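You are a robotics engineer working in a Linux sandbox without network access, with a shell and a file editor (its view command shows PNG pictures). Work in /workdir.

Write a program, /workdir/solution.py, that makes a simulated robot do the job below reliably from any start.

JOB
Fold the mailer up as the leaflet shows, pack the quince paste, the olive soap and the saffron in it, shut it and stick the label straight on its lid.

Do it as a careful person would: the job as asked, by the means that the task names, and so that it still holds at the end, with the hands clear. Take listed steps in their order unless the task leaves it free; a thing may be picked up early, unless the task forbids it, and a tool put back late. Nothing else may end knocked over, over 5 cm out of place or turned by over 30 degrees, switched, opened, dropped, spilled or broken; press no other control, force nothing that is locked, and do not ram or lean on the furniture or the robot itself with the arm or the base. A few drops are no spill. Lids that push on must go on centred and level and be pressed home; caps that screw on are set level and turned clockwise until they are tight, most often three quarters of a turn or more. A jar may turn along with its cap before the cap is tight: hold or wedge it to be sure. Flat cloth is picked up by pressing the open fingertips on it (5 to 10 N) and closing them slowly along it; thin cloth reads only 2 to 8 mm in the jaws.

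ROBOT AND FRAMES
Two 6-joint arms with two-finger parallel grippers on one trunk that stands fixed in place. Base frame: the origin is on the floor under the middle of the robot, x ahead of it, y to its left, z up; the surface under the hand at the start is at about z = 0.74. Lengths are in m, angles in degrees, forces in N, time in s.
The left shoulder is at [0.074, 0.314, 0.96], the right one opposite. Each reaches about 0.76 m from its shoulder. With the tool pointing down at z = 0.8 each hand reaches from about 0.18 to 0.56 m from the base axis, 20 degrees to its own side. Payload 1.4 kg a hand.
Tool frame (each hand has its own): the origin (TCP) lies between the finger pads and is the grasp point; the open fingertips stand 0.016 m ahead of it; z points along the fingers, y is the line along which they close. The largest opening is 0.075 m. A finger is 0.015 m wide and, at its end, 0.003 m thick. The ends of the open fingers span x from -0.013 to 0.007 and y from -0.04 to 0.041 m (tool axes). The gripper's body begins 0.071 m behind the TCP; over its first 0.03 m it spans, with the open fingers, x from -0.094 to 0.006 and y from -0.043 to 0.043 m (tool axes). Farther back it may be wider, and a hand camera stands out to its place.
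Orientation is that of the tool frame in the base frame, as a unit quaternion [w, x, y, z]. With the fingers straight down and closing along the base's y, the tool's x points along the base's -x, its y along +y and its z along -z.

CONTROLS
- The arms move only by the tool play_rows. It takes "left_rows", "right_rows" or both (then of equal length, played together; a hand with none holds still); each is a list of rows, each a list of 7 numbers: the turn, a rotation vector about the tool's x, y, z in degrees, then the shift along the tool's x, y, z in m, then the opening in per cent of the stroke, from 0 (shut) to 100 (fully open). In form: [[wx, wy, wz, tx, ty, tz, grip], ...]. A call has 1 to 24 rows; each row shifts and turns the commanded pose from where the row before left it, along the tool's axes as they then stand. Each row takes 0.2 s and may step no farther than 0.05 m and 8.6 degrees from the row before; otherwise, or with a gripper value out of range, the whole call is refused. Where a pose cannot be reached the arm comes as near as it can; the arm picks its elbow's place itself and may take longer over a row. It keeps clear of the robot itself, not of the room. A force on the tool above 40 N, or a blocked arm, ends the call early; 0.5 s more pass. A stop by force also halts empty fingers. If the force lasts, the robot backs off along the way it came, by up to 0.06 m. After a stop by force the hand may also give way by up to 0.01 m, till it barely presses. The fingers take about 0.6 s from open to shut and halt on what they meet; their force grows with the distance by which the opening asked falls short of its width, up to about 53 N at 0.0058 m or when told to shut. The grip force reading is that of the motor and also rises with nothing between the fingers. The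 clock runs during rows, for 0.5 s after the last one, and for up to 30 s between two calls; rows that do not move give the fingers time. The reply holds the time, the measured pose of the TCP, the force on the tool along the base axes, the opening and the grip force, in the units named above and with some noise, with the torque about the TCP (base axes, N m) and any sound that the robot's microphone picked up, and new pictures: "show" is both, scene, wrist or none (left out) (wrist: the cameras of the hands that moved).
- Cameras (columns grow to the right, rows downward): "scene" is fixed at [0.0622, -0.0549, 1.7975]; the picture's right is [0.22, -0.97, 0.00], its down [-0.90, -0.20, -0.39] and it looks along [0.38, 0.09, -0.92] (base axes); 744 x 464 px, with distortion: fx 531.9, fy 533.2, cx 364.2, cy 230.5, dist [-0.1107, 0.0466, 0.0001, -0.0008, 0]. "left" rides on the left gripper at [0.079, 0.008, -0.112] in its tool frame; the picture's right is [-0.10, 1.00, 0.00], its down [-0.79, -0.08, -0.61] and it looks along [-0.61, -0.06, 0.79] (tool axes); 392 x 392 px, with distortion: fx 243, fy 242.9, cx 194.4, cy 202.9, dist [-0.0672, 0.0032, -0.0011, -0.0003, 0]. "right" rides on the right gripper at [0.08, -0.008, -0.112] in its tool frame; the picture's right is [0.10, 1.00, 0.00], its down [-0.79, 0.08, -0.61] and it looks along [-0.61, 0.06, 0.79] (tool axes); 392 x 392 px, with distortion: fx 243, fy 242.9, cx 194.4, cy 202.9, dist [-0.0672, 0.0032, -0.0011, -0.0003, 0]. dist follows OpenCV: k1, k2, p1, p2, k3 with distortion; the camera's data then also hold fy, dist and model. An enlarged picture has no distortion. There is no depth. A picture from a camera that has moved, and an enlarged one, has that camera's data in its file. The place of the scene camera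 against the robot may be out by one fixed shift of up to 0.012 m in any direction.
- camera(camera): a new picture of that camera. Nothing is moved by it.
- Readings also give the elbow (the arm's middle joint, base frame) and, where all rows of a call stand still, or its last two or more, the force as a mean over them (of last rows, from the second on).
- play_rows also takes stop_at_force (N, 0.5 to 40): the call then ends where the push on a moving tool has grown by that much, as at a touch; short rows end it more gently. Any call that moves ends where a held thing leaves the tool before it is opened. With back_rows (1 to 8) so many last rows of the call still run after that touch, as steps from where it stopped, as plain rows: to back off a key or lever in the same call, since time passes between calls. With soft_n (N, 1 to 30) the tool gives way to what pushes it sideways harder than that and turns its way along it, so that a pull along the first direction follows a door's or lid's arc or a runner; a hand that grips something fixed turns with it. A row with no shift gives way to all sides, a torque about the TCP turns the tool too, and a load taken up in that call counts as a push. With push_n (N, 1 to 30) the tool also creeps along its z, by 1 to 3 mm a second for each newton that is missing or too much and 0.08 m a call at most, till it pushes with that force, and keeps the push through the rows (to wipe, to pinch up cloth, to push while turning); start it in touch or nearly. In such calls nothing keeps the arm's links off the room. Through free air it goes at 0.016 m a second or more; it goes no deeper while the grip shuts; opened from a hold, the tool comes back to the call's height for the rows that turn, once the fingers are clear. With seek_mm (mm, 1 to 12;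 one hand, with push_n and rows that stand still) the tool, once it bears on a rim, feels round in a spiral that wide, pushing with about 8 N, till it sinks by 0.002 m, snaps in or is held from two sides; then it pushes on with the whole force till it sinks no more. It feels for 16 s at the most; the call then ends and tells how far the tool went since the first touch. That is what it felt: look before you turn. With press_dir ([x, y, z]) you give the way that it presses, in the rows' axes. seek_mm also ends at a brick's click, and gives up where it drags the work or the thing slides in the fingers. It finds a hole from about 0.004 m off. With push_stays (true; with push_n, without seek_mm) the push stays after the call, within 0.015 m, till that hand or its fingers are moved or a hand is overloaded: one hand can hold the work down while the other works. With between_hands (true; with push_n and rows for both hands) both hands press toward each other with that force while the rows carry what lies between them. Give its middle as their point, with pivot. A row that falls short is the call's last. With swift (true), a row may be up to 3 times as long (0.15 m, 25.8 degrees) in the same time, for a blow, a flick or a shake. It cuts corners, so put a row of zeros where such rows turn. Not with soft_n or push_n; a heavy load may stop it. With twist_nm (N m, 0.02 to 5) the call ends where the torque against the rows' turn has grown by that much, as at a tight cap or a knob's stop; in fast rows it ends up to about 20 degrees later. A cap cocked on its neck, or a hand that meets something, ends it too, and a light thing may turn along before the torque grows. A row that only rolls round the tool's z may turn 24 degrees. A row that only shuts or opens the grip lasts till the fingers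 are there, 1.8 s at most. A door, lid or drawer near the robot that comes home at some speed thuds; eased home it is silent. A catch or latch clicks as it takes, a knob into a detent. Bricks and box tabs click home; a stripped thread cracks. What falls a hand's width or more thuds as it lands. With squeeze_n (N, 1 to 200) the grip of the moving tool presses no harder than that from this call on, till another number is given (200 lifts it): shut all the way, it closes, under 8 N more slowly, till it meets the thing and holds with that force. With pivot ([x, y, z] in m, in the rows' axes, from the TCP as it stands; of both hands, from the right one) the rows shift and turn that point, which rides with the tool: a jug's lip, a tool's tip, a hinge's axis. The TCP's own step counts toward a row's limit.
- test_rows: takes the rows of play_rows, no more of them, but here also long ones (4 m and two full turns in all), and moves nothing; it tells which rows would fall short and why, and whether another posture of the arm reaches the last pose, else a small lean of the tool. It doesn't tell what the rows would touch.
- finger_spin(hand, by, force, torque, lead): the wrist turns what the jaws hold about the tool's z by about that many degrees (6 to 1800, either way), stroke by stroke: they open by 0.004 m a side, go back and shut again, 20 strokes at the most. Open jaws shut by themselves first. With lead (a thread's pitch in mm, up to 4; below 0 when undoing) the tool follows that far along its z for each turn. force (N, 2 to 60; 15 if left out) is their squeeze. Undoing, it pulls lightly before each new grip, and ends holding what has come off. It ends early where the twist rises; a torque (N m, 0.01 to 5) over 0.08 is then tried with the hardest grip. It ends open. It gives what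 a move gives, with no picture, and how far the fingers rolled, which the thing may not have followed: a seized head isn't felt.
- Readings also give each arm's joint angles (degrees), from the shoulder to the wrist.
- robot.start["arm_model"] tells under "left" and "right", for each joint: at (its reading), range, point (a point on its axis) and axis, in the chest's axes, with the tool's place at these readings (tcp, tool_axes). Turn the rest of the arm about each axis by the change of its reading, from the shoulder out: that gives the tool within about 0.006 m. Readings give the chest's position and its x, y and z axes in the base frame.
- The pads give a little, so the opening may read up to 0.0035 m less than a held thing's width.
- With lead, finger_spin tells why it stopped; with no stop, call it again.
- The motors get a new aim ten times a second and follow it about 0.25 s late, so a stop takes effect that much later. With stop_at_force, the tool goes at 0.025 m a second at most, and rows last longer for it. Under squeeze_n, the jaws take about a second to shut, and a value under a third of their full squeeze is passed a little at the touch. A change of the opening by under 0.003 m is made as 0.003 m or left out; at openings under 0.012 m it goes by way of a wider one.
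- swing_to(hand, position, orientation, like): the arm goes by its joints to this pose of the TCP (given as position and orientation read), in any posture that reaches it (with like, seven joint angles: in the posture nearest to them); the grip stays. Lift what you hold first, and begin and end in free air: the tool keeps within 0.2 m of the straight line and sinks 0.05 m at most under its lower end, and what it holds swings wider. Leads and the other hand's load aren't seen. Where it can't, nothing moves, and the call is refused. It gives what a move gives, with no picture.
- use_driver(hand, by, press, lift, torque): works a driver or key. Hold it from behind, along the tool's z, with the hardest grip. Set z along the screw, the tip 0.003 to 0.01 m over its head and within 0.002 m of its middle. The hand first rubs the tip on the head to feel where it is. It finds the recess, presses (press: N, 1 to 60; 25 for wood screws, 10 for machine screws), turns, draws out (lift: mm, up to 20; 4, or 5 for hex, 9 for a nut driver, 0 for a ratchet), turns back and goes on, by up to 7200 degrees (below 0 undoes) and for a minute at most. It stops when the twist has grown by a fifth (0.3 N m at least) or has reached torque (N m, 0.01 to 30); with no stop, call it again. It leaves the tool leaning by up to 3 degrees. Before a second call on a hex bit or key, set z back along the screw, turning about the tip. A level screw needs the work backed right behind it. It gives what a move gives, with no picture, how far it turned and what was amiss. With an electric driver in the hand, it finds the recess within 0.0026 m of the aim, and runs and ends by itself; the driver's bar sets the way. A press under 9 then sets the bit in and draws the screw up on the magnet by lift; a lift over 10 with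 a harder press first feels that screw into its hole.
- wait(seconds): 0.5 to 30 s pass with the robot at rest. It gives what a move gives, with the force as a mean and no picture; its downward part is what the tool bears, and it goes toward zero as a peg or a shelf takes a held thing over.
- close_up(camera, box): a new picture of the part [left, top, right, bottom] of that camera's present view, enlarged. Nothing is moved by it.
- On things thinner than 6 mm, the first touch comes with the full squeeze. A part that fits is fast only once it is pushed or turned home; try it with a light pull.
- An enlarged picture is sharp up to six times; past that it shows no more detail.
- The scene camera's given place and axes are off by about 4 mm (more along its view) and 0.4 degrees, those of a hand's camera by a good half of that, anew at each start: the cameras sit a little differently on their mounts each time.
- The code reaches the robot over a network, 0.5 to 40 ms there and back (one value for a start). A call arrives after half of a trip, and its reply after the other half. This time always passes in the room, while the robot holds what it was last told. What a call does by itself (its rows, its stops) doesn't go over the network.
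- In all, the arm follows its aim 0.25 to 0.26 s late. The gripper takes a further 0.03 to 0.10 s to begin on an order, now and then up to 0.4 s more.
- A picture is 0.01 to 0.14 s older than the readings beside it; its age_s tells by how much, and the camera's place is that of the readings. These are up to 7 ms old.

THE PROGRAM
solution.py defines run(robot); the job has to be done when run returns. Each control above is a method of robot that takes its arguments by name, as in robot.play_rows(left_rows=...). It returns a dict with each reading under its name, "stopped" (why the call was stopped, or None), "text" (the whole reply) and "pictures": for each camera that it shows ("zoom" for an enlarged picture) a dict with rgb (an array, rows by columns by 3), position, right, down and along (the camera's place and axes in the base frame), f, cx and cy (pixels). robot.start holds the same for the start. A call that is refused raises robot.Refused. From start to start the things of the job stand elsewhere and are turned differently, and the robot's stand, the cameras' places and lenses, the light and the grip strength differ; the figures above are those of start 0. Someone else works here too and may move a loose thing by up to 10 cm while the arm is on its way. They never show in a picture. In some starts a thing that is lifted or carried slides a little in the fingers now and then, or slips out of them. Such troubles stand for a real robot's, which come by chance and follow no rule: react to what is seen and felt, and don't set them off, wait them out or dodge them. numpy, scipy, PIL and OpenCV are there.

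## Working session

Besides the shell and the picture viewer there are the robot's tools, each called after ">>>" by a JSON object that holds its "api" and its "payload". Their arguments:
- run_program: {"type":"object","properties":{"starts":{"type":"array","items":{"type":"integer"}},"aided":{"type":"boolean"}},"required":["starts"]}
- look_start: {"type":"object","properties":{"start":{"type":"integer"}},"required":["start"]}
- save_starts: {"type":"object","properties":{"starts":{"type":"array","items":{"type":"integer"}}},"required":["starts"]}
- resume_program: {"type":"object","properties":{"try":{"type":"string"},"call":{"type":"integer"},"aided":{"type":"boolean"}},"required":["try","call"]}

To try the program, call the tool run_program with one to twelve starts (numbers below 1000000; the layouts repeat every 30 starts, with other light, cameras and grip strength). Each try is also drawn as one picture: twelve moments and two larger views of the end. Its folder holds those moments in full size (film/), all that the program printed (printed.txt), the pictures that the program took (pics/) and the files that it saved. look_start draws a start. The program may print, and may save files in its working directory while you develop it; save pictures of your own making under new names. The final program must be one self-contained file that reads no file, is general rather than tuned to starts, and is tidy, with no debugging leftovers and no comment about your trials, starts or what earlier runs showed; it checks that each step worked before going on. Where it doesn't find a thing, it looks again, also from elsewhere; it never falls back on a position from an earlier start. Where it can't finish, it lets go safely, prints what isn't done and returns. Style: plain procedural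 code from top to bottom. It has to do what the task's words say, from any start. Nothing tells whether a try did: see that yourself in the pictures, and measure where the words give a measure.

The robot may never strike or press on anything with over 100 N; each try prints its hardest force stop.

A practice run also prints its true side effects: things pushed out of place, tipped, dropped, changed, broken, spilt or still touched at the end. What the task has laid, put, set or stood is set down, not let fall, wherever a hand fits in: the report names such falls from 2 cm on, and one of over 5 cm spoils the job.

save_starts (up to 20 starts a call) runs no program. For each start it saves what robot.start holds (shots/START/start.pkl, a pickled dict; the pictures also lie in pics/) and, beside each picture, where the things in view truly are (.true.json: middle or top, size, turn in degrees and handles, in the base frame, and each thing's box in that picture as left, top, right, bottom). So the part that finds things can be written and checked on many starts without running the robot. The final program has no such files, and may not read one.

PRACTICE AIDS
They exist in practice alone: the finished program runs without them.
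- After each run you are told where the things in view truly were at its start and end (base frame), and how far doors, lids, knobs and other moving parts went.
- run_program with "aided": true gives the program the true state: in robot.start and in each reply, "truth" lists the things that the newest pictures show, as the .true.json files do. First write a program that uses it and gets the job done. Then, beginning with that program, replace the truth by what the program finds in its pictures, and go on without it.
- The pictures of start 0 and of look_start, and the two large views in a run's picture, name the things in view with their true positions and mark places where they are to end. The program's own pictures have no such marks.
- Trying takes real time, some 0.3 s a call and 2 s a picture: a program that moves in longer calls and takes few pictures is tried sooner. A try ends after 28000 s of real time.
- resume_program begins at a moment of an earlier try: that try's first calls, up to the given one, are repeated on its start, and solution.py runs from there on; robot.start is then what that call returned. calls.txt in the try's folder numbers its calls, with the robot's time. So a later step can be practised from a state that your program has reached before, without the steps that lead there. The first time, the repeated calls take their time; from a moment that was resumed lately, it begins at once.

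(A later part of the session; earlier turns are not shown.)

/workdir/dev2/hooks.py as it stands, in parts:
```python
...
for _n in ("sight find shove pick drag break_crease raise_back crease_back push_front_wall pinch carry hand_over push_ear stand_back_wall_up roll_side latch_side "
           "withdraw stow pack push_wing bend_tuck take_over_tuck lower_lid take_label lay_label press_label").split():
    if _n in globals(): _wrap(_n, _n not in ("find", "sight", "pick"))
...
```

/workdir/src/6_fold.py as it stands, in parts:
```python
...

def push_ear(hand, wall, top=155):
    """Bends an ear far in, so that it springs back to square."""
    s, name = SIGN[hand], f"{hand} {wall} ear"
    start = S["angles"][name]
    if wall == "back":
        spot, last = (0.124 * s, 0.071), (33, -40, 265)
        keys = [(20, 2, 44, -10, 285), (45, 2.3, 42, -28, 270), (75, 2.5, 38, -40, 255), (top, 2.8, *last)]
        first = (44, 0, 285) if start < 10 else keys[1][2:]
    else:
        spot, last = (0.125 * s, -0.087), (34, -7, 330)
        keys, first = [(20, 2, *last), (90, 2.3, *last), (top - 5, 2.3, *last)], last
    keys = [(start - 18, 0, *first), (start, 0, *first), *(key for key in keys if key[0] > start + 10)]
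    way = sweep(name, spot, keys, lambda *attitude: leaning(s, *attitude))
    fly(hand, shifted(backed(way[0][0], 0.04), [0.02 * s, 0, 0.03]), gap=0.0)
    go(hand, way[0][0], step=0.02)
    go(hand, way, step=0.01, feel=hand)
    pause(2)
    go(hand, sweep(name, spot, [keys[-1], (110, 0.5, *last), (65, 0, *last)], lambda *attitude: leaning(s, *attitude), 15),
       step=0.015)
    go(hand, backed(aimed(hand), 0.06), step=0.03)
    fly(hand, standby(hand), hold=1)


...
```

>>> {"api": "run_program", "payload": {"starts": [19,6,7,2,15,28,3,11], "aided": true}}

```text
start 19: the program ran to its end; ended at 1232 s after 1193 calls; force stops 0; side effects: none; picture: runs/096_start19/film.png
truly, at the start (base frame, m): mailer middle [0.445, 0.057, 0.741], turned -102.0 degrees; quince paste middle [0.455, 0.404, 0.749], turned -130.0 degrees; mailer inside top [0.449, 0.057, 0.743], turned -102.0 degrees; olive soap middle [0.69, 0.205, 0.749], turned -26.0 degrees; saffron middle [0.705, -0.121, 0.748], turned 51.0 degrees; label middle [0.513, -0.293, 0.815], turned -74.0 degrees; mailer right inner wall middle [0.404, -0.135, 0.741], turned to 0.0 degrees (shut 90.0, open 0.0); mailer right front ear middle [0.338, -0.036, 0.741], turned to -0.0 degrees (shut 90.0, open 0.0); mailer right wall top middle [0.411, -0.101, 0.741], turned to 0.0 degrees (shut 90.0, open 0.0); mailer right outer wall middle [0.419, -0.066, 0.741], turned to -0.0 degrees (shut 90.0, open 0.0); mailer left front ear middle [0.386, 0.187, 0.741], turned to -0.0 degrees (shut 90.0, open 0.0); mailer front wall middle [0.361, 0.076, 0.741], turned to 0.0 degrees (shut 90.0, open 0.0); mailer right back ear middle [0.504, -0.072, 0.741], turned to 0.0 degrees (shut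 90.0, open 0.0); mailer left outer wall middle [0.472, 0.181, 0.741], turned to -0.0 degrees (shut 90.0, open 0.0); mailer left wall top middle [0.479, 0.216, 0.741], turned to 0.0 degrees (shut 90.0, open 0.0); mailer left inner wall middle [0.487, 0.25, 0.741], turned to 0.0 degrees (shut 90.0, open 0.0)
truly, at the end (base frame, m): mailer middle [0.408, 0.104, 0.741], turned -98.0 degrees; quince paste middle [0.409, 0.098, 0.752], turned 170.0 degrees; mailer inside top [0.412, 0.103, 0.743], turned -98.0 degrees; olive soap middle [0.413, 0.15, 0.752], turned -12.0 degrees; saffron middle [0.398, 0.056, 0.751], turned 170.0 degrees; label middle [0.513, -0.293, 0.815], turned -74.0 degrees; mailer left wall top middle [0.421, 0.193, 0.807], turned to 80.6 degrees (shut 90.0, open 0.0); mailer left lid wing middle [0.458, 0.175, 0.862], turned to 99.4 degrees (shut 90.0, open 0.0); mailer left outer wall middle [0.421, 0.196, 0.774], turned to 89.6 degrees (shut 90.0, open 0.0); mailer left inner wall middle [0.42, 0.189, 0.776], turned to 98.7 degrees (shut 90.0, open 0.0); mailer front wall middle [0.354, 0.112, 0.774], turned to 90.1 degrees (shut 90.0, open 0.0)
truly, parts that move: mailer right inner wall turns from 90 (shut) to 0 (open) degrees: 0 at the start, 0 to 110.5 on the way, 97.2 at the end; mailer right front ear turns from 90 (shut) to 0 (open) degrees: -0 at the start, -29.4 to 144 on the way, 89.5 at the end; mailer right wall top turns from 90 (shut) to 0 (open) degrees: 0 at the start, 0 to 99.2 on the way, 82.1 at the end; mailer right outer wall turns from 90 (shut) to 0 (open) degrees: -0 at the start, -0 to 90.4 on the way, 89.6 at the end; mailer left front ear turns from 90 (shut) to 0 (open) degrees: -0 at the start, -29.4 to 143.6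 on the way, 89.5 at the end; mailer front wall turns from 90 (shut) to 0 (open) degrees: 0 at the start, 0 to 147.6 on the way, 90.1 at the end; mailer right back ear turns from 90 (shut) to 0 (open) degrees: 0 at the start, -70.6 to 146.5 on the way, 89.5 at the end; mailer left outer wall turns from 90 (shut) to 0 (open) degrees: -0 at the start, -0.1 to 90.4 on the way, 89.6 at the end

start 6: the program ran to its end; ended at 990 s after 992 calls; force stops 0; side effects: none; picture: runs/096_start6/film.png
truly, at the start (base frame, m): mailer middle [0.375, 0.099, 0.741], turned -94.0 degrees; quince paste middle [0.376, 0.475, 0.749], turned 48.0 degrees; mailer inside top [0.379, 0.099, 0.743], turned -94.0 degrees; olive soap middle [0.537, 0.481, 0.749], turned 96.0 degrees; saffron middle [0.35, -0.19, 0.748], turned 175.0 degrees; label middle [0.565, -0.252, 0.815], turned -50.0 degrees; mailer right front ear middle [0.282, -0.008, 0.741], turned to -0.0 degrees (shut 90.0, open 0.0); mailer left inner wall middle [0.389, 0.296, 0.741], turned to 0.0 degrees (shut 90.0, open 0.0); mailer left wall top middle [0.387, 0.26, 0.741], turned to 0.0 degrees (shut 90.0, open 0.0); mailer right wall top middle [0.363, -0.062, 0.741], turned to 0.0 degrees (shut 90.0, open 0.0); mailer right outer wall middle [0.366, -0.027, 0.741], turned to -0.0 degrees (shut 90.0, open 0.0); mailer right inner wall middle [0.36, -0.098, 0.741], turned to 0.0 degrees (shut 90.0, open 0.0); mailer left outer wall middle [0.384, 0.225, 0.741], turned to -0.0 degrees (shut 90.0, open 0.0); mailer left front ear middle [0.298, 0.219, 0.741], turned to -0.0 degrees (shut 90.0, open 0.0); mailer front wall middle [0.289, 0.105, 0.741], turned to 0.0 degrees (shut 90.0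, open 0.0); mailer left back ear middle [0.468, 0.206, 0.741], turned to 0.0 degrees (shut 90.0, open 0.0)
truly, at the end (base frame, m): label middle [0.415, 0.087, 0.806], turned -88.0 degrees; mailer left wall top middle [0.414, 0.198, 0.807], turned to 80.6 degrees (shut 90.0, open 0.0); mailer left outer wall middle [0.414, 0.201, 0.774], turned to 89.6 degrees (shut 90.0, open 0.0)
truly, parts that move: mailer right front ear turns from 90 (shut) to 0 (open) degrees: -0 at the start, -33.1 to 144.1 on the way, 89.5 at the end; mailer left inner wall turns from 90 (shut) to 0 (open) degrees: 0 at the start, 0 to 110.1 on the way, 98.7 at the end; mailer left wall top turns from 90 (shut) to 0 (open) degrees: 0 at the start, 0 to 99.2 on the way, 80.6 at the end; mailer right wall top turns from 90 (shut) to 0 (open) degrees: 0 at the start, 0 to 99.1 on the way, 80.7 at the end; mailer right outer wall turns from 90 (shut) to 0 (open) degrees: -0 at the start, -0 to 90.4 on the way, 89.6 at the end; mailer right inner wall turns from 90 (shut) to 0 (open) degrees: 0 at the start, 0 to 98.9 on the way, 98.6 at the end; mailer left outer wall turns from 90 (shut) to 0 (open) degrees: -0 at the start, -0 to 90.4 on the way, 89.6 at the end; mailer left front ear turns from 90 (shut) to 0 (open) degrees: -0 at the start, -33.1 to 144.8 on the way, 89.5 at the end

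start 7: the program ran to its end; ended at 1085 s after 1072 calls; force stops 0; side effects: none; picture: runs/096_start7/film.png
truly, at the start (base frame, m): mailer middle [0.353, 0.085, 0.741], turned -142.0 degrees; quince paste middle [0.298, 0.398, 0.749], turned 37.0 degrees; mailer inside top [0.355, 0.082, 0.743], turned -142.0 degrees; olive soap middle [0.278, 0.495, 0.749], turned 162.0 degrees; saffron middle [0.318, -0.183, 0.748], turned 162.0 degrees; label middle [0.498, -0.23, 0.815], turned -95.0 degrees; mailer right wall top middle [0.225, -0.013, 0.741], turned to 0.0 degrees (shut 90.0, open 0.0); mailer right back ear middle [0.314, -0.052, 0.741], turned to 0.0 degrees (shut 90.0, open 0.0); mailer right outer wall middle [0.253, 0.009, 0.741], turned to -0.0 degrees (shut 90.0, open 0.0); mailer right inner wall middle [0.197, -0.035, 0.741], turned to 0.0 degrees (shut 90.0, open 0.0); mailer left front ear middle [0.391, 0.222, 0.741], turned to -0.0 degrees (shut 90.0, open 0.0); mailer front wall middle [0.3, 0.154, 0.741], turned to 0.0 degrees (shut 90.0, open 0.0); mailer right lid wing middle [0.373, -0.115, 0.741], turned to 0.0 degrees (shut 90.0, open 0.0); mailer right front ear middle [0.211, 0.083, 0.741], turned to -0.0 degrees (shut 90.0, open 0.0); mailer back wall middle [0.406, 0.017, 0.741], turned to -0.0 degrees (shut 90.0, open 0.0); mailer lid middle [0.457, -0.051, 0.741], turned to -0.0 degrees (shut 90.0, open 0.0)
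truly, at the end (base frame, m): mailer middle [0.403, 0.102, 0.741], turned -90.0 degrees; label middle [0.406, 0.079, 0.806], turned -90.0 degrees; mailer left wall top middle [0.403, 0.193, 0.807], turned to 81.9 degrees (shut 90.0, open 0.0); mailer left outer wall middle [0.404, 0.196, 0.774], turned to 89.6 degrees (shut 90.0, open 0.0); mailer left inner wall middle [0.403, 0.189, 0.776], turned to 97.4 degrees (shut 90.0, open 0.0)
truly, parts that move: mailer right wall top turns from 90 (shut) to 0 (open) degrees: 0 at the start, 0 to 98.5 on the way, 81.1 at the end; mailer right back ear turns from 90 (shut) to 0 (open) degrees: 0 at the start, -69.4 to 142.8 on the way, 89.5 at the end; mailer right outer wall turns from 90 (shut) to 0 (open) degrees: -0 at the start, -0 to 90.4 on the way, 89.6 at the end; mailer right inner wall turns from 90 (shut) to 0 (open) degrees: 0 at the start, 0 to 111 on the way, 98.2 at the end; mailer left front ear turns from 90 (shut) to 0 (open) degrees: -0 at the start, -68.9 to 145.2 on the way, 89.5 at the end; mailer front wall turns from 90 (shut) to 0 (open) degrees: 0 at the start, 0 to 158.4 on the way, 89.3 at the end; mailer right lid wing turns from 90 (shut) to 0 (open) degrees: 0 at the start, 0 to 172 on the way, 99.1 at the end; mailer right front ear turns from 90 (shut) to 0 (open) degrees: -0 at the start, -68.9 to 140.5 on the way, 89.5 at the end

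start 2: the program ran to its end; ended at 816 s after 875 calls; force stops 0; side effects: none; picture: runs/096_start2/film.png
truly, at the start (base frame, m): mailer middle [0.399, 0.12, 0.741], turned -80.0 degrees; quince paste middle [0.583, 0.336, 0.749], turned 77.0 degrees; mailer inside top [0.403, 0.12, 0.743], turned -80.0 degrees; olive soap middle [0.395, 0.443, 0.749], turned 170.0 degrees; saffron middle [0.289, -0.078, 0.748], turned 166.0 degrees; label middle [0.568, -0.28, 0.815], turned -63.0 degrees; mailer left front ear middle [0.295, 0.216, 0.741], turned to -0.0 degrees (shut 90.0, open 0.0); mailer left outer wall middle [0.376, 0.244, 0.741], turned to -0.0 degrees (shut 90.0, open 0.0); mailer left wall top middle [0.37, 0.279, 0.741], turned to 0.0 degrees (shut 90.0, open 0.0); mailer left inner wall middle [0.364, 0.313, 0.741], turned to 0.0 degrees (shut 90.0, open 0.0); mailer front wall middle [0.314, 0.104, 0.741], turned to 0.0 degrees (shut 90.0, open 0.0); mailer left back ear middle [0.462, 0.247, 0.741], turned to 0.0 degrees (shut 90.0, open 0.0); mailer right front ear middle [0.336, -0.008, 0.741], turned to -0.0 degrees (shut 90.0, open 0.0); mailer back wall middle [0.484, 0.135, 0.741], turned to -0.0 degrees (shut 90.0, open 0.0); mailer right wall top middle [0.428, -0.04, 0.741], turned to 0.0 degrees (shut 90.0, open 0.0); mailer right inner wall middle [0.435, -0.074, 0.741], turned to 0.0 degrees (shut 90.0, open 0.0)
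truly, at the end (base frame, m): mailer middle [0.433, 0.107, 0.741], turned -90.0 degrees; quince paste middle [0.485, 0.5, 0.749], turned 83.0 degrees; mailer inside top [0.437, 0.107, 0.743], turned -90.0 degrees; olive soap middle [0.387, 0.498, 0.749], turned -149.0 degrees; saffron middle [0.388, -0.205, 0.748], turned 105.0 degrees; label middle [0.568, -0.28, 0.815], turned -63.0 degrees; mailer left inner wall middle [0.432, 0.304, 0.743], turned to 0.9 degrees (shut 90.0, open 0.0); mailer left front ear middle [0.374, 0.22, 0.773], turned to -11.9 degrees (shut 90.0, open 0.0); mailer left lid wing middle [0.494, 0.213, 0.858], turned to 0.8 degrees (shut 90.0, open 0.0); mailer left wall top middle [0.432, 0.268, 0.742], turned to 0.8 degrees (shut 90.0, open 0.0); mailer left outer wall middle [0.432, 0.233, 0.742], turned to 0.1 degrees (shut 90.0, open 0.0); mailer left back ear middle [0.466, 0.208, 0.773], turned to 62.4 degrees (shut 90.0, open 0.0); mailer tuck flap middle [0.499, 0.107, 0.939], turned to 14.4 degrees (shut 90.0, open 0.0); mailer front wall middle [0.379, 0.106, 0.774], turned to 90.6 degrees (shut 90.0, open 0.0); mailer lid middle [0.495, 0.107, 0.858], turned to -6.9 degrees (shut 90.0, open 0.0); mailer back wall middle [0.488, 0.107, 0.774], turned to 89.1 degrees (shut 90.0, open 0.0)
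truly, parts that move: mailer left front ear turns from 90 (shut) to 0 (open) degrees: -0 at the start, -28.1 to 0.1 on the way, -11.9 at the end; mailer left outer wall turns from 90 (shut) to 0 (open) degrees: -0 at the start, -0 to 10 on the way, 0.1 at the end; mailer left wall top turns from 90 (shut) to 0 (open) degrees: 0 at the start, 0 to 3 on the way, 0.8 at the end; mailer left inner wall turns from 90 (shut) to 0 (open) degrees: 0 at the start, 0 to 2.2 on the way, 0.9 at the end; mailer front wall turns from 90 (shut) to 0 (open) degrees: 0 at the start, 0 to 147.3 on the way, 90.6 at the end; mailer left back ear turns from 90 (shut) to 0 (open) degrees: 0 at the start, -53.9 to 111.9 on the way, 62.4 at the end; mailer right front ear turns from 90 (shut) to 0 (open) degrees: -0 at the start, -28.1 to 143 on the way, 89.5 at the end; mailer back wall turns from 90 (shut) to 0 (open) degrees: -0 at the start, -0 to 153.9 on the way, 89.1 at the end

start 15: the program ran to its end; ended at 1109 s after 1164 calls; force stops 0; side effects: none; picture: runs/096_start15/film.png
truly, at the start (base frame, m): mailer middle [0.408, -0.028, 0.741], turned -9.0 degrees; quince paste middle [0.325, 0.422, 0.749], turned 145.0 degrees; mailer inside top [0.409, -0.024, 0.743], turned -9.0 degrees; olive soap middle [0.264, 0.285, 0.749], turned -21.0 degrees; saffron middle [0.272, -0.2, 0.748], turned -16.0 degrees; label middle [0.398, -0.232, 0.815], turned -119.0 degrees; mailer left lid wing middle [0.331, 0.158, 0.741], turned to 0.0 degrees (shut 90.0, open 0.0); mailer tuck flap middle [0.448, 0.222, 0.741], turned to -0.0 degrees (shut 90.0, open 0.0); mailer lid middle [0.435, 0.141, 0.741], turned to -0.0 degrees (shut 90.0, open 0.0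); mailer left back ear middle [0.309, 0.074, 0.741], turned to 0.0 degrees (shut 90.0, open 0.0); mailer back wall middle [0.422, 0.058, 0.741], turned to -0.0 degrees (shut 90.0, open 0.0); mailer left front ear middle [0.282, -0.094, 0.741], turned to -0.0 degrees (shut 90.0, open 0.0); mailer left outer wall middle [0.284, -0.008, 0.741], turned to -0.0 degrees (shut 90.0, open 0.0); mailer left wall top middle [0.248, -0.002, 0.741], turned to 0.0 degrees (shut 90.0, open 0.0); mailer right lid wing middle [0.54, 0.125, 0.741], turned to 0.0 degrees (shut 90.0, open 0.0); mailer left inner wall middle [0.214, 0.003, 0.741], turned to 0.0 degrees (shut 90.0, open 0.0)
truly, at the end (base frame, m): label middle [0.411, 0.081, 0.806], turned -88.0 degrees; label feeder middle [0.434, -0.251, 0.777], turned -119.0 degrees; mailer left wall top middle [0.406, 0.194, 0.807], turned to 80.6 degrees (shut 90.0, open 0.0); mailer left outer wall middle [0.406, 0.198, 0.774], turned to 89.6 degrees (shut 90.0, open 0.0)
truly, parts that move: mailer left lid wing turns from 90 (shut) to 0 (open) degrees: 0 at the start, -1.5 to 172 on the way, 99.3 at the end; mailer tuck flap turns from 90 (shut) to 0 (open) degrees: -0 at the start, -0 to 113.9 on the way, 88.1 at the end; mailer lid turns from 90 (shut) to 0 (open) degrees: -0 at the start, -29.9 to 91.5 on the way, 91.5 at the end; mailer left back ear turns from 90 (shut) to 0 (open) degrees: 0 at the start, -69.5 to 160.8 on the way, 89.5 at the end; mailer back wall turns from 90 (shut) to 0 (open) degrees: -0 at the start, -0 to 158.5 on the way, 91 at the end; mailer left front ear turns from 90 (shut) to 0 (open) degrees: -0 at the start, -35.1 to 143.3 on the way, 89.5 at the end; mailer left outer wall turns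 from 90 (shut) to 0 (open) degrees: -0 at the start, -0 to 90.4 on the way, 89.6 at the end; mailer left wall top turns from 90 (shut) to 0 (open) degrees: 0 at the start, 0 to 99.2 on the way, 80.6 at the end

start 28: the program ran to its end; ended at 1044 s after 1054 calls; force stops 0; side effects: none; picture: runs/096_start28/film.png
truly, at the start (base frame, m): mailer middle [0.433, 0.012, 0.741], turned -95.0 degrees; quince paste middle [0.449, 0.293, 0.749], turned 173.0 degrees; mailer inside top [0.437, 0.012, 0.743], turned -95.0 degrees; olive soap middle [0.544, 0.355, 0.749], turned -106.0 degrees; saffron middle [0.357, -0.366, 0.748], turned -146.0 degrees; label middle [0.524, -0.251, 0.815], turned -105.0 degrees; mailer left front ear middle [0.358, 0.133, 0.741], turned to -0.0 degrees (shut 90.0, open 0.0); mailer front wall middle [0.347, 0.02, 0.741], turned to 0.0 degrees (shut 90.0, open 0.0); mailer left outer wall middle [0.444, 0.138, 0.741], turned to -0.0 degrees (shut 90.0, open 0.0); mailer right front ear middle [0.338, -0.094, 0.741], turned to -0.0 degrees (shut 90.0, open 0.0); mailer left wall top middle [0.447, 0.174, 0.741], turned to 0.0 degrees (shut 90.0, open 0.0); mailer left inner wall middle [0.45, 0.209, 0.741], turned to 0.0 degrees (shut 90.0, open 0.0); mailer right outer wall middle [0.422, -0.113, 0.741], turned to -0.0 degrees (shut 90.0, open 0.0); mailer right wall top middle [0.418, -0.149, 0.741], turned to 0.0 degrees (shut 90.0, open 0.0); mailer left back ear middle [0.527, 0.118, 0.741], turned to 0.0 degrees (shut 90.0, open 0.0); mailer right inner wall middle [0.415, -0.184, 0.741], turned to 0.0 degrees (shut 90.0, open 0.0)
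truly, at the end (base frame, m): label middle [0.431, 0.072, 0.806], turned -88.0 degrees; mailer left wall top middle [0.43, 0.19, 0.807], turned to 80.4 degrees (shut 90.0, open 0.0); mailer left outer wall middle [0.43, 0.194, 0.774], turned to 89.6 degrees (shut 90.0, open 0.0); mailer left inner wall middle [0.43, 0.187, 0.776], turned to 98.8 degrees (shut 90.0, open 0.0); label feeder middle [0.564, -0.262, 0.777], turned -105.0 degrees
truly, parts that move: mailer left front ear turns from 90 (shut) to 0 (open) degrees: -0 at the start, -70 to 143.4 on the way, 89.5 at the end; mailer front wall turns from 90 (shut) to 0 (open) degrees: 0 at the start, 0 to 158.8 on the way, 89.3 at the end; mailer left outer wall turns from 90 (shut) to 0 (open) degrees: -0 at the start, -0 to 90.4 on the way, 89.6 at the end; mailer right front ear turns from 90 (shut) to 0 (open) degrees: -0 at the start, -70 to 144.1 on the way, 89.5 at the end; mailer left wall top turns from 90 (shut) to 0 (open) degrees: 0 at the start, 0 to 98.6 on the way, 80.4 at the end; mailer left inner wall turns from 90 (shut) to 0 (open) degrees: 0 at the start, 0 to 99.4 on the way, 98.8 at the end; mailer right outer wall turns from 90 (shut) to 0 (open) degrees: -0 at the start, -0 to 90.4 on the way, 89.6 at the end; mailer right wall top turns from 90 (shut) to 0 (open) degrees: 0 at the start, 0 to 99.3 on the way, 80.6 at the end

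start 3: the program ran to its end; ended at 1023 s after 1036 calls; force stops 0; side effects: none; picture: runs/096_start3/film.png
truly, at the start (base frame, m): mailer middle [0.426, 0.11, 0.741], turned -88.0 degrees; quince paste middle [0.649, 0.284, 0.749], turned 179.0 degrees; mailer inside top [0.43, 0.11, 0.743], turned -88.0 degrees; olive soap middle [0.444, 0.503, 0.749], turned 53.0 degrees; saffron middle [0.397, -0.258, 0.748], turned 33.0 degrees; label middle [0.534, -0.229, 0.815], turned -91.0 degrees; mailer left front ear middle [0.337, 0.22, 0.741], turned to -0.0 degrees (shut 90.0, open 0.0); mailer right front ear middle [0.345, -0.007, 0.741], turned to -0.0 degrees (shut 90.0, open 0.0); mailer left outer wall middle [0.421, 0.236, 0.741], turned to -0.0 degrees (shut 90.0, open 0.0); mailer left wall top middle [0.42, 0.272, 0.741], turned to 0.0 degrees (shut 90.0, open 0.0); mailer front wall middle [0.34, 0.106, 0.741], turned to -0.0 degrees (shut 90.0, open 0.0); mailer left inner wall middle [0.418, 0.307, 0.741], turned to 0.0 degrees (shut 90.0, open 0.0); mailer right wall top middle [0.432, -0.052, 0.741], turned to 0.0 degrees (shut 90.0, open 0.0); mailer right outer wall middle [0.431, -0.016, 0.741], turned to -0.0 degrees (shut 90.0, open 0.0); mailer right inner wall middle [0.434, -0.087, 0.741], turned to 0.0 degrees (shut 90.0, open 0.0); mailer left back ear middle [0.507, 0.227, 0.741], turned to 0.0 degrees (shut 90.0, open 0.0)
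truly, at the end (base frame, m): mailer middle [0.416, 0.093, 0.741], turned -98.0 degrees; quince paste middle [0.421, 0.083, 0.752], turned 171.0 degrees; mailer inside top [0.42, 0.092, 0.743], turned -98.0 degrees; olive soap middle [0.428, 0.136, 0.752], turned -12.0 degrees; saffron middle [0.405, 0.042, 0.751], turned 170.0 degrees; label middle [0.534, -0.229, 0.815], turned -91.0 degrees; mailer left wall top middle [0.428, 0.182, 0.807], turned to 80.5 degrees (shut 90.0, open 0.0); mailer left lid wing middle [0.455, 0.166, 0.858], turned to 98.9 degrees (shut 90.0, open 0.0); mailer left outer wall middle [0.428, 0.185, 0.774], turned to 89.7 degrees (shut 90.0, open 0.0); mailer left inner wall middle [0.428, 0.178, 0.776], turned to 98.8 degrees (shut 90.0, open 0.0); mailer tuck flap middle [0.458, 0.087, 0.939], turned to 15.2 degrees (shut 90.0, open 0.0); mailer front wall middle [0.362, 0.1, 0.774], turned to 90.3 degrees (shut 90.0, open 0.0)
truly, parts that move: mailer left front ear turns from 90 (shut) to 0 (open) degrees: -0 at the start, -72.6 to 144.6 on the way, 89.5 at the end; mailer right front ear turns from 90 (shut) to 0 (open) degrees: -0 at the start, -72.6 to 144.3 on the way, 89.5 at the end; mailer left outer wall turns from 90 (shut) to 0 (open) degrees: -0 at the start, -0.2 to 90.4 on the way, 89.7 at the end; mailer left wall top turns from 90 (shut) to 0 (open) degrees: 0 at the start, 0 to 99.3 on the way, 80.5 at the end; mailer front wall turns from 90 (shut) to 0 (open) degrees: -0 at the start, -0 to 159.6 on the way, 90.3 at the end; mailer left inner wall turns from 90 (shut) to 0 (open) degrees: 0 at the start, 0 to 104.9 on the way, 98.8 at the end; mailer right wall top turns from 90 (shut) to 0 (open) degrees: 0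 at the start, 0 to 99 on the way, 80.7 at the end; mailer right outer wall turns from 90 (shut) to 0 (open) degrees: -0 at the start, -0 to 90.4 on the way, 89.6 at the end

start 11: the program ran to its end; ended at 470 s after 764 calls; force stops 0; side effects: none; picture: runs/096_start11/film.png
truly, at the start (base frame, m): mailer middle [0.425, 0.13, 0.741], turned 136.0 degrees; quince paste middle [0.517, 0.443, 0.749], turned 110.0 degrees; mailer inside top [0.422, 0.127, 0.743], turned 136.0 degrees; olive soap middle [0.339, 0.369, 0.749], turned -62.0 degrees; saffron middle [0.426, -0.283, 0.748], turned 112.0 degrees; label middle [0.59, -0.222, 0.815], turned -112.0 degrees; mailer tuck flap middle [0.249, -0.052, 0.741], turned to -0.0 degrees (shut 90.0, open 0.0); mailer lid middle [0.306, 0.006, 0.741], turned to -0.0 degrees (shut 90.0, open 0.0); mailer left lid wing middle [0.382, -0.067, 0.741], turned to 0.0 degrees (shut 90.0, open 0.0); mailer right wall top middle [0.308, 0.242, 0.741], turned to 0.0 degrees (shut 90.0, open 0.0); mailer right inner wall middle [0.282, 0.266, 0.741], turned to 0.0 degrees (shut 90.0, open 0.0); mailer right outer wall middle [0.334, 0.217, 0.741], turned to -0.0 degrees (shut 90.0, open 0.0); mailer right lid wing middle [0.229, 0.08, 0.741], turned to -0.0 degrees (shut 90.0, open 0.0); mailer right front ear middle [0.401, 0.27, 0.741], turned to -0.0 degrees (shut 90.0, open 0.0); mailer right back ear middle [0.284, 0.147, 0.741], turned to 0.0 degrees (shut 90.0, open 0.0); mailer back wall middle [0.364, 0.067, 0.741], turned to -0.0 degrees (shut 90.0, open 0.0)
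truly, at the end (base frame, m): mailer middle [0.425, 0.13, 0.741], turned 136.0 degrees; quince paste middle [0.517, 0.443, 0.749], turned 110.0 degrees; mailer inside top [0.422, 0.127, 0.743], turned 136.0 degrees; olive soap middle [0.408, 0.36, 0.749], turned -62.0 degrees; saffron middle [0.426, -0.283, 0.748], turned 112.0 degrees; label middle [0.59, -0.222, 0.815], turned -112.0 degrees; mailer right inner wall middle [0.282, 0.266, 0.741], turned to 0.0 degrees (shut 90.0, open 0.0); mailer right wall top middle [0.308, 0.242, 0.741], turned to 0.0 degrees (shut 90.0, open 0.0); mailer right front ear middle [0.401, 0.27, 0.741], turned to -0.0 degrees (shut 90.0, open 0.0); mailer right outer wall middle [0.334, 0.217, 0.741], turned to -0.0 degrees (shut 90.0, open 0.0)
truly, parts that move: mailer tuck flap turns from 90 (shut) to 0 (open) degrees: -0 at the start, -0 to -0 on the way, -0 at the end; mailer lid turns from 90 (shut) to 0 (open) degrees: -0 at the start, -0 to -0 on the way, -0 at the end; mailer left lid wing turns from 90 (shut) to 0 (open) degrees: 0 at the start, 0 to 0 on the way, 0 at the end; mailer right wall top turns from 90 (shut) to 0 (open) degrees: 0 at the start, 0 to 0 on the way, 0 at the end; mailer right inner wall turns from 90 (shut) to 0 (open) degrees: 0 at the start, 0 to 0 on the way, 0 at the end; mailer right outer wall turns from 90 (shut) to 0 (open) degrees: -0 at the start, -0 to -0 on the way, -0 at the end; mailer right lid wing turns from 90 (shut) to 0 (open) degrees: -0 at the start, -0 to -0 on the way, -0 at the end; mailer right front ear turns from 90 (shut) to 0 (open) degrees: -0 at the start, -0 to -0 on the way, -0 at the end
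```

```bash
cd /workdir; grep -h limits runs/096_*/log.txt | head -4; for s in 19 6 7 2 15 28 3 11; do echo "== $s"; grep -E "FAIL|PRINT The|Traceback|Error" runs/096_start$s/log.txt | cut -c1-230 | head -5; done; for s in 19 6 7 2 15 28 3; do echo $s $(awk '/latch_side/ && !/!!/ {n++} /heard: click/ {printf "%d ", n; n=-2}' runs/096_start$s/calls_log.txt); done
```

```text
limits left [(3, np.float64(88.6)), (5, np.float64(120.1)), (5, np.float64(-120.1)), (4, np.float64(0.7)), (2, np.float64(-5.2))] [ 0.3 -1.4  0.6 -1.1  0.4  1.1]
limits right [(3, np.float64(88.6)), (5, np.float64(120.1)), (5, np.float64(-120.1)), (4, np.float64(0.7)), (2, np.float64(-5.2))] [-0.6 -1.8  1.6 -1.8 -0.  -1.9]
limits left [(3, np.float64(88.6)), (5, np.float64(120.1)), (5, np.float64(-120.1)), (4, np.float64(1.4)), (2, np.float64(-5.2))] [ 0.  -0.9  1.1  2.8  0.8  1.7]
limits right [(3, np.float64(88.6)), (5, np.float64(120.1)), (5, np.float64(-120.1)), (4, np.float64(0.7)), (2, np.float64(-5.2))] [ 0.3 -0.9  1.7  0.7 -0.8 -1.9]
== 19
FAIL the right wing doesn't stay folded ['fold_wings:1759', 'fold:1402'] @1007
FAIL the right wing doesn't stay folded ['fold_wings:1759', 'fold:1402'] @1089
FAIL the right wing doesn't stay folded ['fold_wings:1759', 'fold:1402'] @1171
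== 6
== 7
== 2
FAIL the left back ear doesn't stay folded ['fold_left_side:1708', 'fold_side:1692', 'fold_ears:1607', 'fold:1402'] @657
PRINT The left hand is hindered: the left hand can't reach.
FAIL the left back ear doesn't stay folded ['fold_left_side:1708', 'fold_side:1692', 'fold_ears:1607', 'fold:1402'] @755
PRINT The left hand is hindered: the left hand can't reach.
FAIL the left back ear doesn't stay folded ['fold_left_side:1708', 'fold_side:1692', 'fold_ears:1607', 'fold:1402'] @853
== 15
== 28
FAIL the left hand can't reach ['fold_left_side:1708', 'fold_side:1693', 'stand_back_wall_up:1615', 'fly:457', 'by_joints:367'] @628
PRINT The left hand is hindered: the left hand can't reach.
== 3
FAIL a move fell short ['fold_wings:1757', 'hand_over:1559', 'let_go:1551', 'go:449', 'drive:2104', 'drive:429'] @848
FAIL the right wing doesn't stay folded ['fold_wings:1759', 'fold:1402'] @932
FAIL the right wing doesn't stay folded ['fold_wings:1759', 'fold:1402'] @1014
== 11
FAIL the cartons stay in the way ['clear_table:1225'] @312
PRINT The left hand is hindered: the left hand can't reach.
PRINT The right hand is hindered: the right hand can't reach.
FAIL the cartons stay in the way ['clear_table:1225'] @531
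PRINT The left hand is hindered: the left hand can't reach.
19 13 9
6 6 16
7 17 16
2 17
15 9 12
28 11 14
3 10 9
```

```bash
cd /workdir; cat > /tmp/g <<'E'
#!/bin/bash
# /tmp/g run a b [sed-expr] : compact calls
awk -v a=$2 -v b=$3 '($1>=a && $1<=b)|| ($2>=a && $2<=b && $1=="!!")' /workdir/runs/$1/calls_log.txt | grep -v " pause:" | sed -E "s/ mine\S+//; s/ [0-9]+s ([a-z_]+):/ \1:/; ${4:-s/zzz//}" | cut -c1-${5:-190}
E
chmod +x /tmp/g; X='s/ [LR](I|O|T|BE|FE)-?[0-9]+//g; s/push_wing//'; grep -E "see @|push_wing\(" runs/096_start19/log.txt | tail -14 | head -8 | sed -E "s/ [LR](I|O|T|BE|FE)[0-9]+( |$)/ /g" | cut -c1-170; n=$(grep -E "push_wing\(right" runs/096_start19/log.txt | head -1 | sed -E 's/.*@([0-9]+)-([0-9]+).*/\1 \2/'); /tmp/g 096_start19 $n "$X";  n=$(grep -E "push_wing\(right" runs/096_start6/log.txt | head -1 | sed -E 's/.*@([0-9]+)-([0-9]+).*/\1 \2/'); /tmp/g 096_start6 $n "$X"; grep -h -B1 "push_wing(" runs/096_start{3,6,7,15,28}/log.txt | grep -v "^--" | sed -E "s/ [LR](I|O|T|BE|FE)[0-9/]+//g" | cut -c1-150
```

```text
.see @1031 lrs [1.5,-1.3,0.3]->[1.1,-2.7,0.4] m0.08 *li-9/-11 *tu11/14 *LW100/100 *RW10/9
..see @1038 lrs [1.1,-2.7,0.4]->[-0.1,-2.2,0.3] m0.08 
.see @1049 rs [2.0,-1.1,-0.2]->[0.4,-1.9,-0.1] m0.09 
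.push_wing(right) @1049-1066 1072s M(406,102,-97.9) t0 mine[0.4,-1.9,-0.1] ba91 fr90 LFE90 LO90 LW99 li-11 RFE90 RO90 RW9 tu4
.see @1069 rs [0.7,-1.2,-0.1]->[1.8,-1.3,-0.3] m0.10 tu17/4 *RW10/9
.push_wing(right) @1069-1086 1099s M(406,103,-97.9) t0 mine[2.7,-1.2,-0.3] ba91 fr91 LFE90 LO90 LW99 li-12 RFE90 RO90 RW9 tu4
.see @1089 rs [2.2,-1.2,-0.3]->[1.4,-1.9,-0.2] m0.10 tu17/4 *RW10/9
.see @1113 lrs [0.3,-1.0,0.8]->[1.2,-2.3,0.6] m0.08 *li-9/-12 *tu11/14 *LW99/99 *RW10/9
969 :1741 |r p[162,99,140] e[2,-1,-4] F[1,-4,0] g20 |M(405,102,-97.9) t0 ba90 fr91 LW100 li-12 tu15
971 :1742 |l p[-38,-53,43] e[1,-5,-2] F[0,1,17] g3/50 |r p[130,92,100] e[2,-4,-4] F[1,1,1] g20 |M(405,102,-97.9) t0 ba90 fr91 LW100 li-12 tu15
973 :1743 |r p[116,46,108] e[-2,-13,-5] F[3,-5,0] g60 |M(405,102,-97.9) t0 ba90 fr90 LW100 li-12 RW11 tu15
975 :1744 |r p[59,68,119] e[-1,5,-2] F[4,-5,0] g70 |M(405,102,-97.9) t0 ba90 fr90 LW100 li-10 RW11 tu15
977 :1745 |r p[49,64,119] e[3,5,-4] F[4,-1,1] g2/50 |M(405,102,-97.9) t0 ba90 fr91 LW100 li-12 RW9 tu4
980 :1748 |r p[98,54,118] e[3,-2,-5] F[-3,2,-1] g70 |M(405,102,-97.9) t0 ba90 fr91 LW100 li-11 RW9 tu4
982 :1749 |l p[-40,-53,43] e[-1,-5,-2] F[0,-2,2] g3/50 |r p[149,59,164] e[3,-2,-3] F[-1,-2,-2] g70 |M(405,102,-98.9) t0 ba91 fr91 LW100 li-11 RW9 tu4
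984 :1750 |r p[244,-41,171] e[1,-6,1] F[-1,2,-1] g70 |M(405,102,-98.9) t0 ba91 fr91 LW100 li-11 RW9 tu4
870 :1741 |r p[164,101,143] e[3,2,-1] F[2,-8,-1] g20 |M(406,100,-98.2) t0 ba90 fr90 LW99 li-12 tu15
872 :1742 |l p[-38,-52,47] e[2,-3,2] F[1,-1,21] g2/53 |r p[133,92,102] e[5,-4,-3] F[1,-3,2] g20 |M(406,100,-98.2) t0 ba90 fr90 LW99 li-12 tu15
874 :1743 |r p[120,51,110] e[3,-9,-3] F[3,-2,-2] g60 |M(406,100,-98.2) t1 ba90 fr91 LW99 li-12 RW51 tu15
876 :1744 |r p[65,65,118] e[4,2,-3] F[4,-4,0] g70 |M(406,100,-98.2) t0 ba90 fr90 LW99 li-15 RW119 tu15
878 :1745 |r p[57,63,117] e[11,4,-7] F[6,-3,1] g6/41 |M(406,100,-98.2) t0 ba90 fr90 LW99 li-11 RW172 tu7
881 :1748 |r p[100,53,119] e[5,-3,-4] F[0,-2,0] g70 |M(406,101,-98.2) t0 ba90 fr90 LW99 li-11 RW100 tu7
883 :1749 |l p[-39,-51,45] e[1,-3,0] F[-1,-1,5] g2/53 |r p[149,59,166] e[3,-2,-2] F[-1,-1,-3] g70 |M(406,101,-98.2) t0 ba91 fr90 LW99 li-12 RW100 tu7
885 :1750 |r p[244,-39,173] e[2,-3,3] F[-1,1,0] g70 |M(406,101,-98.2) t0 ba91 fr90 LW99 li-12 RW100 tu7
.see @824 ls [1.7,2.2,-0.5]->[-0.7,-2.1,-0.4] m0.01 
.push_wing(left) @824-841 792s M(405,69,-77.4) t0 mine[-0.7,-2.1,-0.4] ba90 fr90 LW99 li-11 tu7
.see @892 rs [1.1,-1.8,-0.5]->[-1.5,-1.2,-0.5] m0.01 
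.push_wing(right) @892-909 869s M(406,103,-98.4) t0 mine[-1.4,-1.2,0.5] ba91 fr91 LW99 RW8 tu14
.see @912 rs [-1.8,0.4,0.3]->[2.1,-1.5,0.1] m0.04 *RW8/8
.push_wing(right) @912-929 896s M(406,103,-98.4) t0 mine[2.1,-1.5,0.1] ba91 fr91 LW99 RW9 tu15
.see @974 rs [2.2,-1.9,-0.2]->[0.7,-2.7,0.4] m0.03 tu58/15
.push_wing(right) @974-991 973s M(407,102,-97.4) t0 mine[0.7,-2.7,0.4] ba91 fr91 LW99 RW9 tu15
.see @994 rs [1.1,-2.7,0.3]->[2.3,-1.8,-0.5] m0.03 tu59/15 *RW12/9
.push_wing(right) @994-1011 999s M(406,102,-97.4) t0 mine[2.2,-0.9,-0.5] ba91 fr91 LW99 RW10 tu15
.see @824 ls [5.0,2.2,0.9]->[-0.7,-2.2,0.4] m0.01 
.push_wing(left) @824-841 797s M(402,69,-78.2) t0 mine[-0.6,-1.2,-0.6] ba90 fr91 LW100 li-12 tu7
.see @868 rs [0.1,1.0,0.1]->[0.0,-2.0,-0.1] m0.01 
.push_wing(right) @868-885 850s M(406,101,-98.2) t0 mine[1.0,-1.8,-0.1] ba91 fr90 LW99 li-12 RW100 tu7
.see @900 ls [9.1,4.0,0.6]->[-0.8,-0.7,0.4] m0.01 
.push_wing(left) @900-917 886s M(402,70,-78.5) t0 mine[-0.8,-0.7,0.4] ba90 fr90 LW100 li-11 tu8
.see @944 rs [-1.1,-0.2,0.4]->[-1.0,-0.9,0.4] m0.01 
.push_wing(right) @944-961 941s M(407,99,-98.5) t0 mine[0.0,-0.8,0.4] ba90 fr90 LW100 li-11 RW99 tu7
.see @998 ls [-0.1,1.8,-0.1]->[-0.5,-3.1,-0.2] m0.01 
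.push_wing(left) @998-1015 920s M(406,68,-78.0) t0 mine[-0.5,-3.1,-0.2] ba90 fr90 LW100 li-12 tu8
.see @1042 rs [2.4,-3.0,0.1]->[-0.4,-1.1,-0.1] m0.01 
.push_wing(right) @1042-1059 974s M(408,106,-98.0) t0 mine[0.5,-0.9,-0.1] ba90 fr90 LW100 li-12 RW100 tu7
.see @888 ls [3.6,2.2,0.5]->[0.1,-1.1,0.1] m0.02 
.push_wing(left) @888-905 853s M(405,67,-78.7) t0 mine[0.1,-1.1,0.1] ba90 fr90 LW100 li-12 tu7
.see @932 rs [4.6,1.0,-0.2]->[1.4,-0.0,-0.4] m0.03 
.push_wing(right) @932-949 907s M(406,104,-97.7) t0 mine[1.4,-0.0,-0.4] ba90 fr91 LW99 li-12 RW100 tu7
```

```bash
cd /workdir; /tmp/g 096_start3 836 850 's/ [LR](I|O|T|BE|FE)-?[0-9]+//g' 260; grep -E "^ *\?\? 8[45]" runs/096_start3/log.txt | cut -c1-300 | head -3; n=$(grep -E "push_ear\(left" runs/096_start2/log.txt | head -1 | sed -E 's/.*@([0-9]+)-([0-9]+).*/\1 \2/'); grep -B3 -m1 "push_ear(left" runs/096_start2/log.txt | cut -c1-200; /tmp/g 096_start2 $n 's/ R(I|O|T|BE|FE)-?[0-9]+//g; s/push_ear//; s/ LFE.*//'
```

```text
837 push_wing:1748 |l p[-96,54,124] e[-1,-2,1] F[2,-1,0] g70 |M(405,69,-77.4) t0 ba89 fr90 LW99 li-11 tu7
839 push_wing:1749 |l p[-145,60,170] e[1,-1,2] F[0,-2,-2] g70 |r p[46,-49,36] e[1,-2,0] F[0,0,5] g2/59 |M(405,69,-77.4) t0 ba90 fr90 LW99 li-11 tu7
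841 push_wing:1750 |l p[-250,-51,173] e[1,-3,3] F[-3,4,-1] g70 |M(405,69,-77.4) t0 ba90 fr90 LW99 li-11 tu7
846 let_go:1550 |r p[46,-51,35] e[-1,-2,-1] F[-1,5,-3] g2/59 |M(404,69,-77.4) t0 ba90 fr90 LW99 li-11 tu7
848 let_go:1551 |r p[46,-52,34] e[0,-2,-2] F[0,-1,-1] g19 |M(404,69,-77.4) t0 ba90 fr90 LW99 li-11 tu7
  !! 848 let_go:1551   right hand out of reach, approached as far as the arm can: row 1 (row 1: the arm can't take that pose from this posture; short by 0.0 m and 3.0 degrees)
..carry((420,110,-86.0)) @590-592 542s M(415,107,-85.4) t0 mine[-1.5,2.6,-0.3] ba88 fr90 LBE-24 LFE-12 li-8 RBE90 RFE90 RI96 RO90 RT84 tu14
.hand_over(right,(420,110,-86.0)) @571-592 542s M(415,107,-85.4) t0 mine[-1.5,2.6,-0.3] ba88 fr90 LBE-24 LFE-12 li-8 RBE90 RFE90 RI96 RO90 RT84 tu14
.see @595 ls [-1.5,2.6,-0.3]->[-1.5,-2.2,-1.1] m0.01 *LBE-22/-24 *LFE-14/-12
.push_ear(left,back) @595-626 571s M(424,97,-88.4) t0 mine[-11.5,-11.1,1.9] ba89 fr91 LBE58 LFE-12 li-7 RBE90 RFE90 RI96 RO90 RT84 tu14
597 :1593 |l p[-153,92,73] e[-1,1,-2] F[1,-8,1] g0/42 |M(415,107,-85.4) t0 ba88 fr90 LBE-24
599 :1594 |l p[-108,90,14] e[-4,-1,-3] F[-1,-1,2] g0/42 |M(415,107,-85.4) t0 ba88 fr90 LBE-24
601 :1595 |l p[-117,84,13] e[-4,-1,-4] F[-1,6,-2] g0/43 |M(415,107,-85.4) t0 ba88 fr90 LBE-21
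603 :1595 |l p[-121,68,17] e[1,-2,0] F[0,5,-2] g0/42 |M(415,107,-85.4) t0 ba88 fr90 LBE-2
605 :1595 |l p[-125,50,17] e[0,-5,0] F[-1,7,-2] g0/43 |M(415,107,-85.4) t0 ba88 fr90 LBE22
607 :1595 |l p[-122,42,18] e[1,0,1] F[-1,5,-2] g0/42 |M(415,107,-85.4) t0 ba88 fr90 LBE34
609 :1595 |l p[-116,32,18] e[1,1,1] F[-2,1,0] g0/42 |M(415,107,-85.4) t0 ba88 fr90 LBE49
611 :1595 |l p[-104,24,19] e[2,1,2] F[-4,2,0] g0/42 |M(415,107,-85.4) t0 ba88 fr90 LBE74
613 :1595 |l p[-91,22,19] e[1,2,2] F[-3,3,-4] g0/42 |M(415,107,-85.4) t0 ba88 fr90 LBE97
615 :1595 |l p[-81,27,18] e[-5,5,1] F[-4,-2,-5] g0/42 |M(416,106,-86.4) t0 ba88 fr90 LBE112
617 :1595 |l p[-79,35,15] e[-12,7,-2] F[-5,-2,-4] g0/42 |M(421,101,-88.4) t1 ba88 fr91 LBE105
619 :1595 |l p[-75,38,15] e[-13,5,-2] F[-7,-2,-2] g0/42 |M(425,97,-89.4) t1 ba88 fr91 LBE101
622 :1597 |l p[-116,26,14] e[-5,0,-3] F[2,-2,2] g0/42 |M(424,97,-88.4) t0 ba88 fr91 LBE58
624 :1599 |l p[-141,-7,57] e[-3,1,-1] F[0,3,-3] g0/43 |M(424,97,-88.4) t0 ba88 fr91 LBE58
626 :1600 |l p[-243,-86,169] e[-2,0,-1] F[1,0,-1] g0/42 |M(424,97,-88.4) t0 ba89 fr91 LBE58
```

```bash
cd /workdir; sed -n 1,70p dev/view.py; cat dev/replay.py | head -40; /tmp/g 096_start3 850 870 's/\|M.*//' | head -8
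```

```text
"""Offline clearance check and drawing of planned poses."""
from motion import *
from scipy.spatial import ConvexHull, cKDTree
import pickle
from PIL import Image

def _box(x0,x1,y0,y1,z0,z1): return np.array([(x,y,z) for x in (x0,x1) for y in (y0,y1) for z in (z0,z1)])
def _cyl(a,b,r,n=10):
    a,b=np.array(a,float),np.array(b,float); d=unit(b-a); u=unit(np.cross(d,[0.3,0.5,0.81])); v=np.cross(d,u)
    return np.array([p+r*(np.cos(t)*u+np.sin(t)*v) for p in (a,b) for t in np.arange(n)*2*np.pi/n])
def hand_parts(gap):
    out={}
    for s in (1,-1):
        lv=lambda z,x0,t,t0=0:[(x,s*(gap/2+y),z) for x in (x0,0.006) for y in (t0,t)]
        out[f'tip{s}']=np.array(lv(0,-0.008,0.003)+lv(-0.03,-0.028,0.007))
        out[f'fin{s}']=np.array(lv(-0.03,-0.028,0.007)+lv(-0.055,-0.052,0.017,0.002))
        out[f'root{s}']=np.array(lv(-0.055,-0.052,0.017,0.002)+lv(-0.073,-0.092,0.024,0.004)+lv(-0.087,-0.092,0.024,0.004))
    out['body']=_box(-0.094,0.006,-0.043,0.043,-0.108,-0.083)
    out['motor']=_cyl((-0.044,0,-0.108),(-0.044,0,-0.16),0.032)
    out['stick']=_cyl((-0.01,0,-0.14),(0.08,0,-0.14),0.009)
    out['cam']=_box(0.066,0.104,-0.022,0.022,-0.152,-0.116)
    return out
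def arm_parts(hand,q,gap=0):
    T,p,a=chain(hand,q); T=T@TIP
    out={k:apply(T,v) for k,v in hand_parts(gap).items()}
    if S.get('load',{}).get(hand) is not None: out['load']=apply(T,S['load'][hand])
    z=T[:3,2]; c=apply(T,[-0.044,0,-0.1823]); u=unit(p[4]-c)
    out['yoke']=np.vstack([_cyl(c-0.03*u,c+0.04*u,0.025),_cyl(c+0.015*z,c+0.035*z,0.031)])
    out['wrist']=np.vstack([_cyl(p[3]-0.04*a[3],p[3]+0.04*a[3],0.031),_cyl(p[4],p[4]+0.025*u,0.029)])
    out['nose']=_cyl(p[4],p[4]+0.06*u,0.030)
    out['fore']=_cyl(p[2],p[3],0.036); out['upper']=_cyl(p[1],p[2],0.04)
    return out
def surface(v,step=0.006):
    h=ConvexHull(v); pts=[]
    for t in v[h.simplices]:
        n=int(max(np.linalg.norm(t-np.roll(t,1,0),axis=1))/step)+1
        i,j=np.triu_indices(n+1); a,b=i/n,(n-j)/n
        pts.append(t[0]+np.outer(a,t[1]-t[0])+np.outer(b,t[2]-t[0]))
    return np.vstack(pts)
def card_pts(M,ang,step=0.004):
    F=panel_frames(M,ang); out={}
    for k,p in PANELS.items():
        poly=np.array(p[3],np.float32); lo,hi=poly.min(0),poly.max(0)
        g=[(x,y,0) for x in np.linspace(lo[0],hi[0],int((hi[0]-lo[0])/step)+2) for y in np.linspace(lo[1],hi[1],int((hi[1]-lo[1])/step)+2) if cv2.pointPolygonTest(poly,(x,y),True)>=-5e-4]
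        out[k]=g
    return {k:apply(F[k],g) for k,g in out.items()}
_flat=None
def cards(M,ang):
    global _flat
    if _flat is None: _flat=card_pts(np.eye(4),{})
    F=panel_frames(M,ang)
    return {k:apply(F[k],g) for k,g in _flat.items()}
def sdist(v,pts):
    e=ConvexHull(v).equations
    return (pts@e[:,:3].T+e[:,3]).max(1).min()
def clear(qs,M,ang,gaps={},limit=0.008,extra={}):
    """Near misses (mm) of the hands with card, table, robot plate and each other."""
    C=cards(M,ang); out=[]; parts={h:arm_parts(h,q,gaps.get(h,0)) for h,q in qs.items()}
    for h,P in parts.items():
        for n,v in P.items():
            if n[:3]!='tip' and v[:,2].min()-TABLE<limit and n[:3] not in('fin','roo'): out.append((h[0],n,'table',v[:,2].min()-TABLE))
            for k,g in {**C,**extra}.items():
                if np.linalg.norm(g.mean(0)-v.mean(0))>0.45: continue
                d=sdist(v,g)-0.0015
                if d<(0.015 if k=='feeder' else limit if n[:3] not in('tip','fin') else -0.002): out.append((h[0],n,k,d))
            if n!='upper':
                s=surface(v,0.02); d=np.maximum(s[:,0]-0.157,np.abs(s[:,2]-0.87)-0.025).min()
                if d<0.02: out.append((h[0],n,'plate',d))
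    if len(parts)==2:
        best=(1,)
"""replay.py RUN CKRUN CKN [first last]: near misses at the measured poses of a run"""
import sys; sys.path.insert(0,'/workdir/dev')
from view import *
S.update(pickle.load(open(f'/workdir/runs/{sys.argv[2]}/S{sys.argv[3]}.pkl','rb'))); ang=dict(S['ang'])
for e in pickle.load(open(f'/workdir/runs/{sys.argv[1]}/log.pkl','rb')):
    S['truth']=e['truth']; m,a=true_state(); ang.update(a)
    if not m or (sys.argv[4:] and not int(sys.argv[4])<=e['n']<=int(sys.argv[5])): continue
    M=S['gauge']@frame(rot(UP,m['yaw']),[*m['centre'][:2],0.7415]); out=[]
    for h in HANDS:
        Mh=frame(np.eye(3),-S['errors'][h][6:9])@M
        out+=[w for w in clear({h:e['q'][h]},Mh,ang,e['gap'],limit=0.012).split() if 'tip' not in w and 'plate' not in w]
    if out: print(e['n'],*out)
851 withdraw:1923 |l p[-250,-53,175] e[0,-1,2] F[-1,2,0] g70 
853 withdraw:1923 |l p[-250,-53,175] e[0,-1,2] F[0,3,-1] g75 
855 withdraw:1923 |l p[-294,-56,215] e[0,-2,1] F[3,-3,-1] g75 
857 withdraw:1923 |l p[-439,-93,232] e[1,-1,3] F[-1,4,2] g75 
859 withdraw:1923 |r p[40,-38,53] e[-6,14,19] F[-1,4,-1] g19 
861 withdraw:1923 |r p[39,-38,53] e[-7,14,19] F[1,1,0] g33 
863 withdraw:1923 |r p[72,-41,101] e[-5,11,15] F[0,0,-2] g33 
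865 withdraw:1923 |r p[413,-138,248] e[-7,8,18] F[1,4,1] g33 
```

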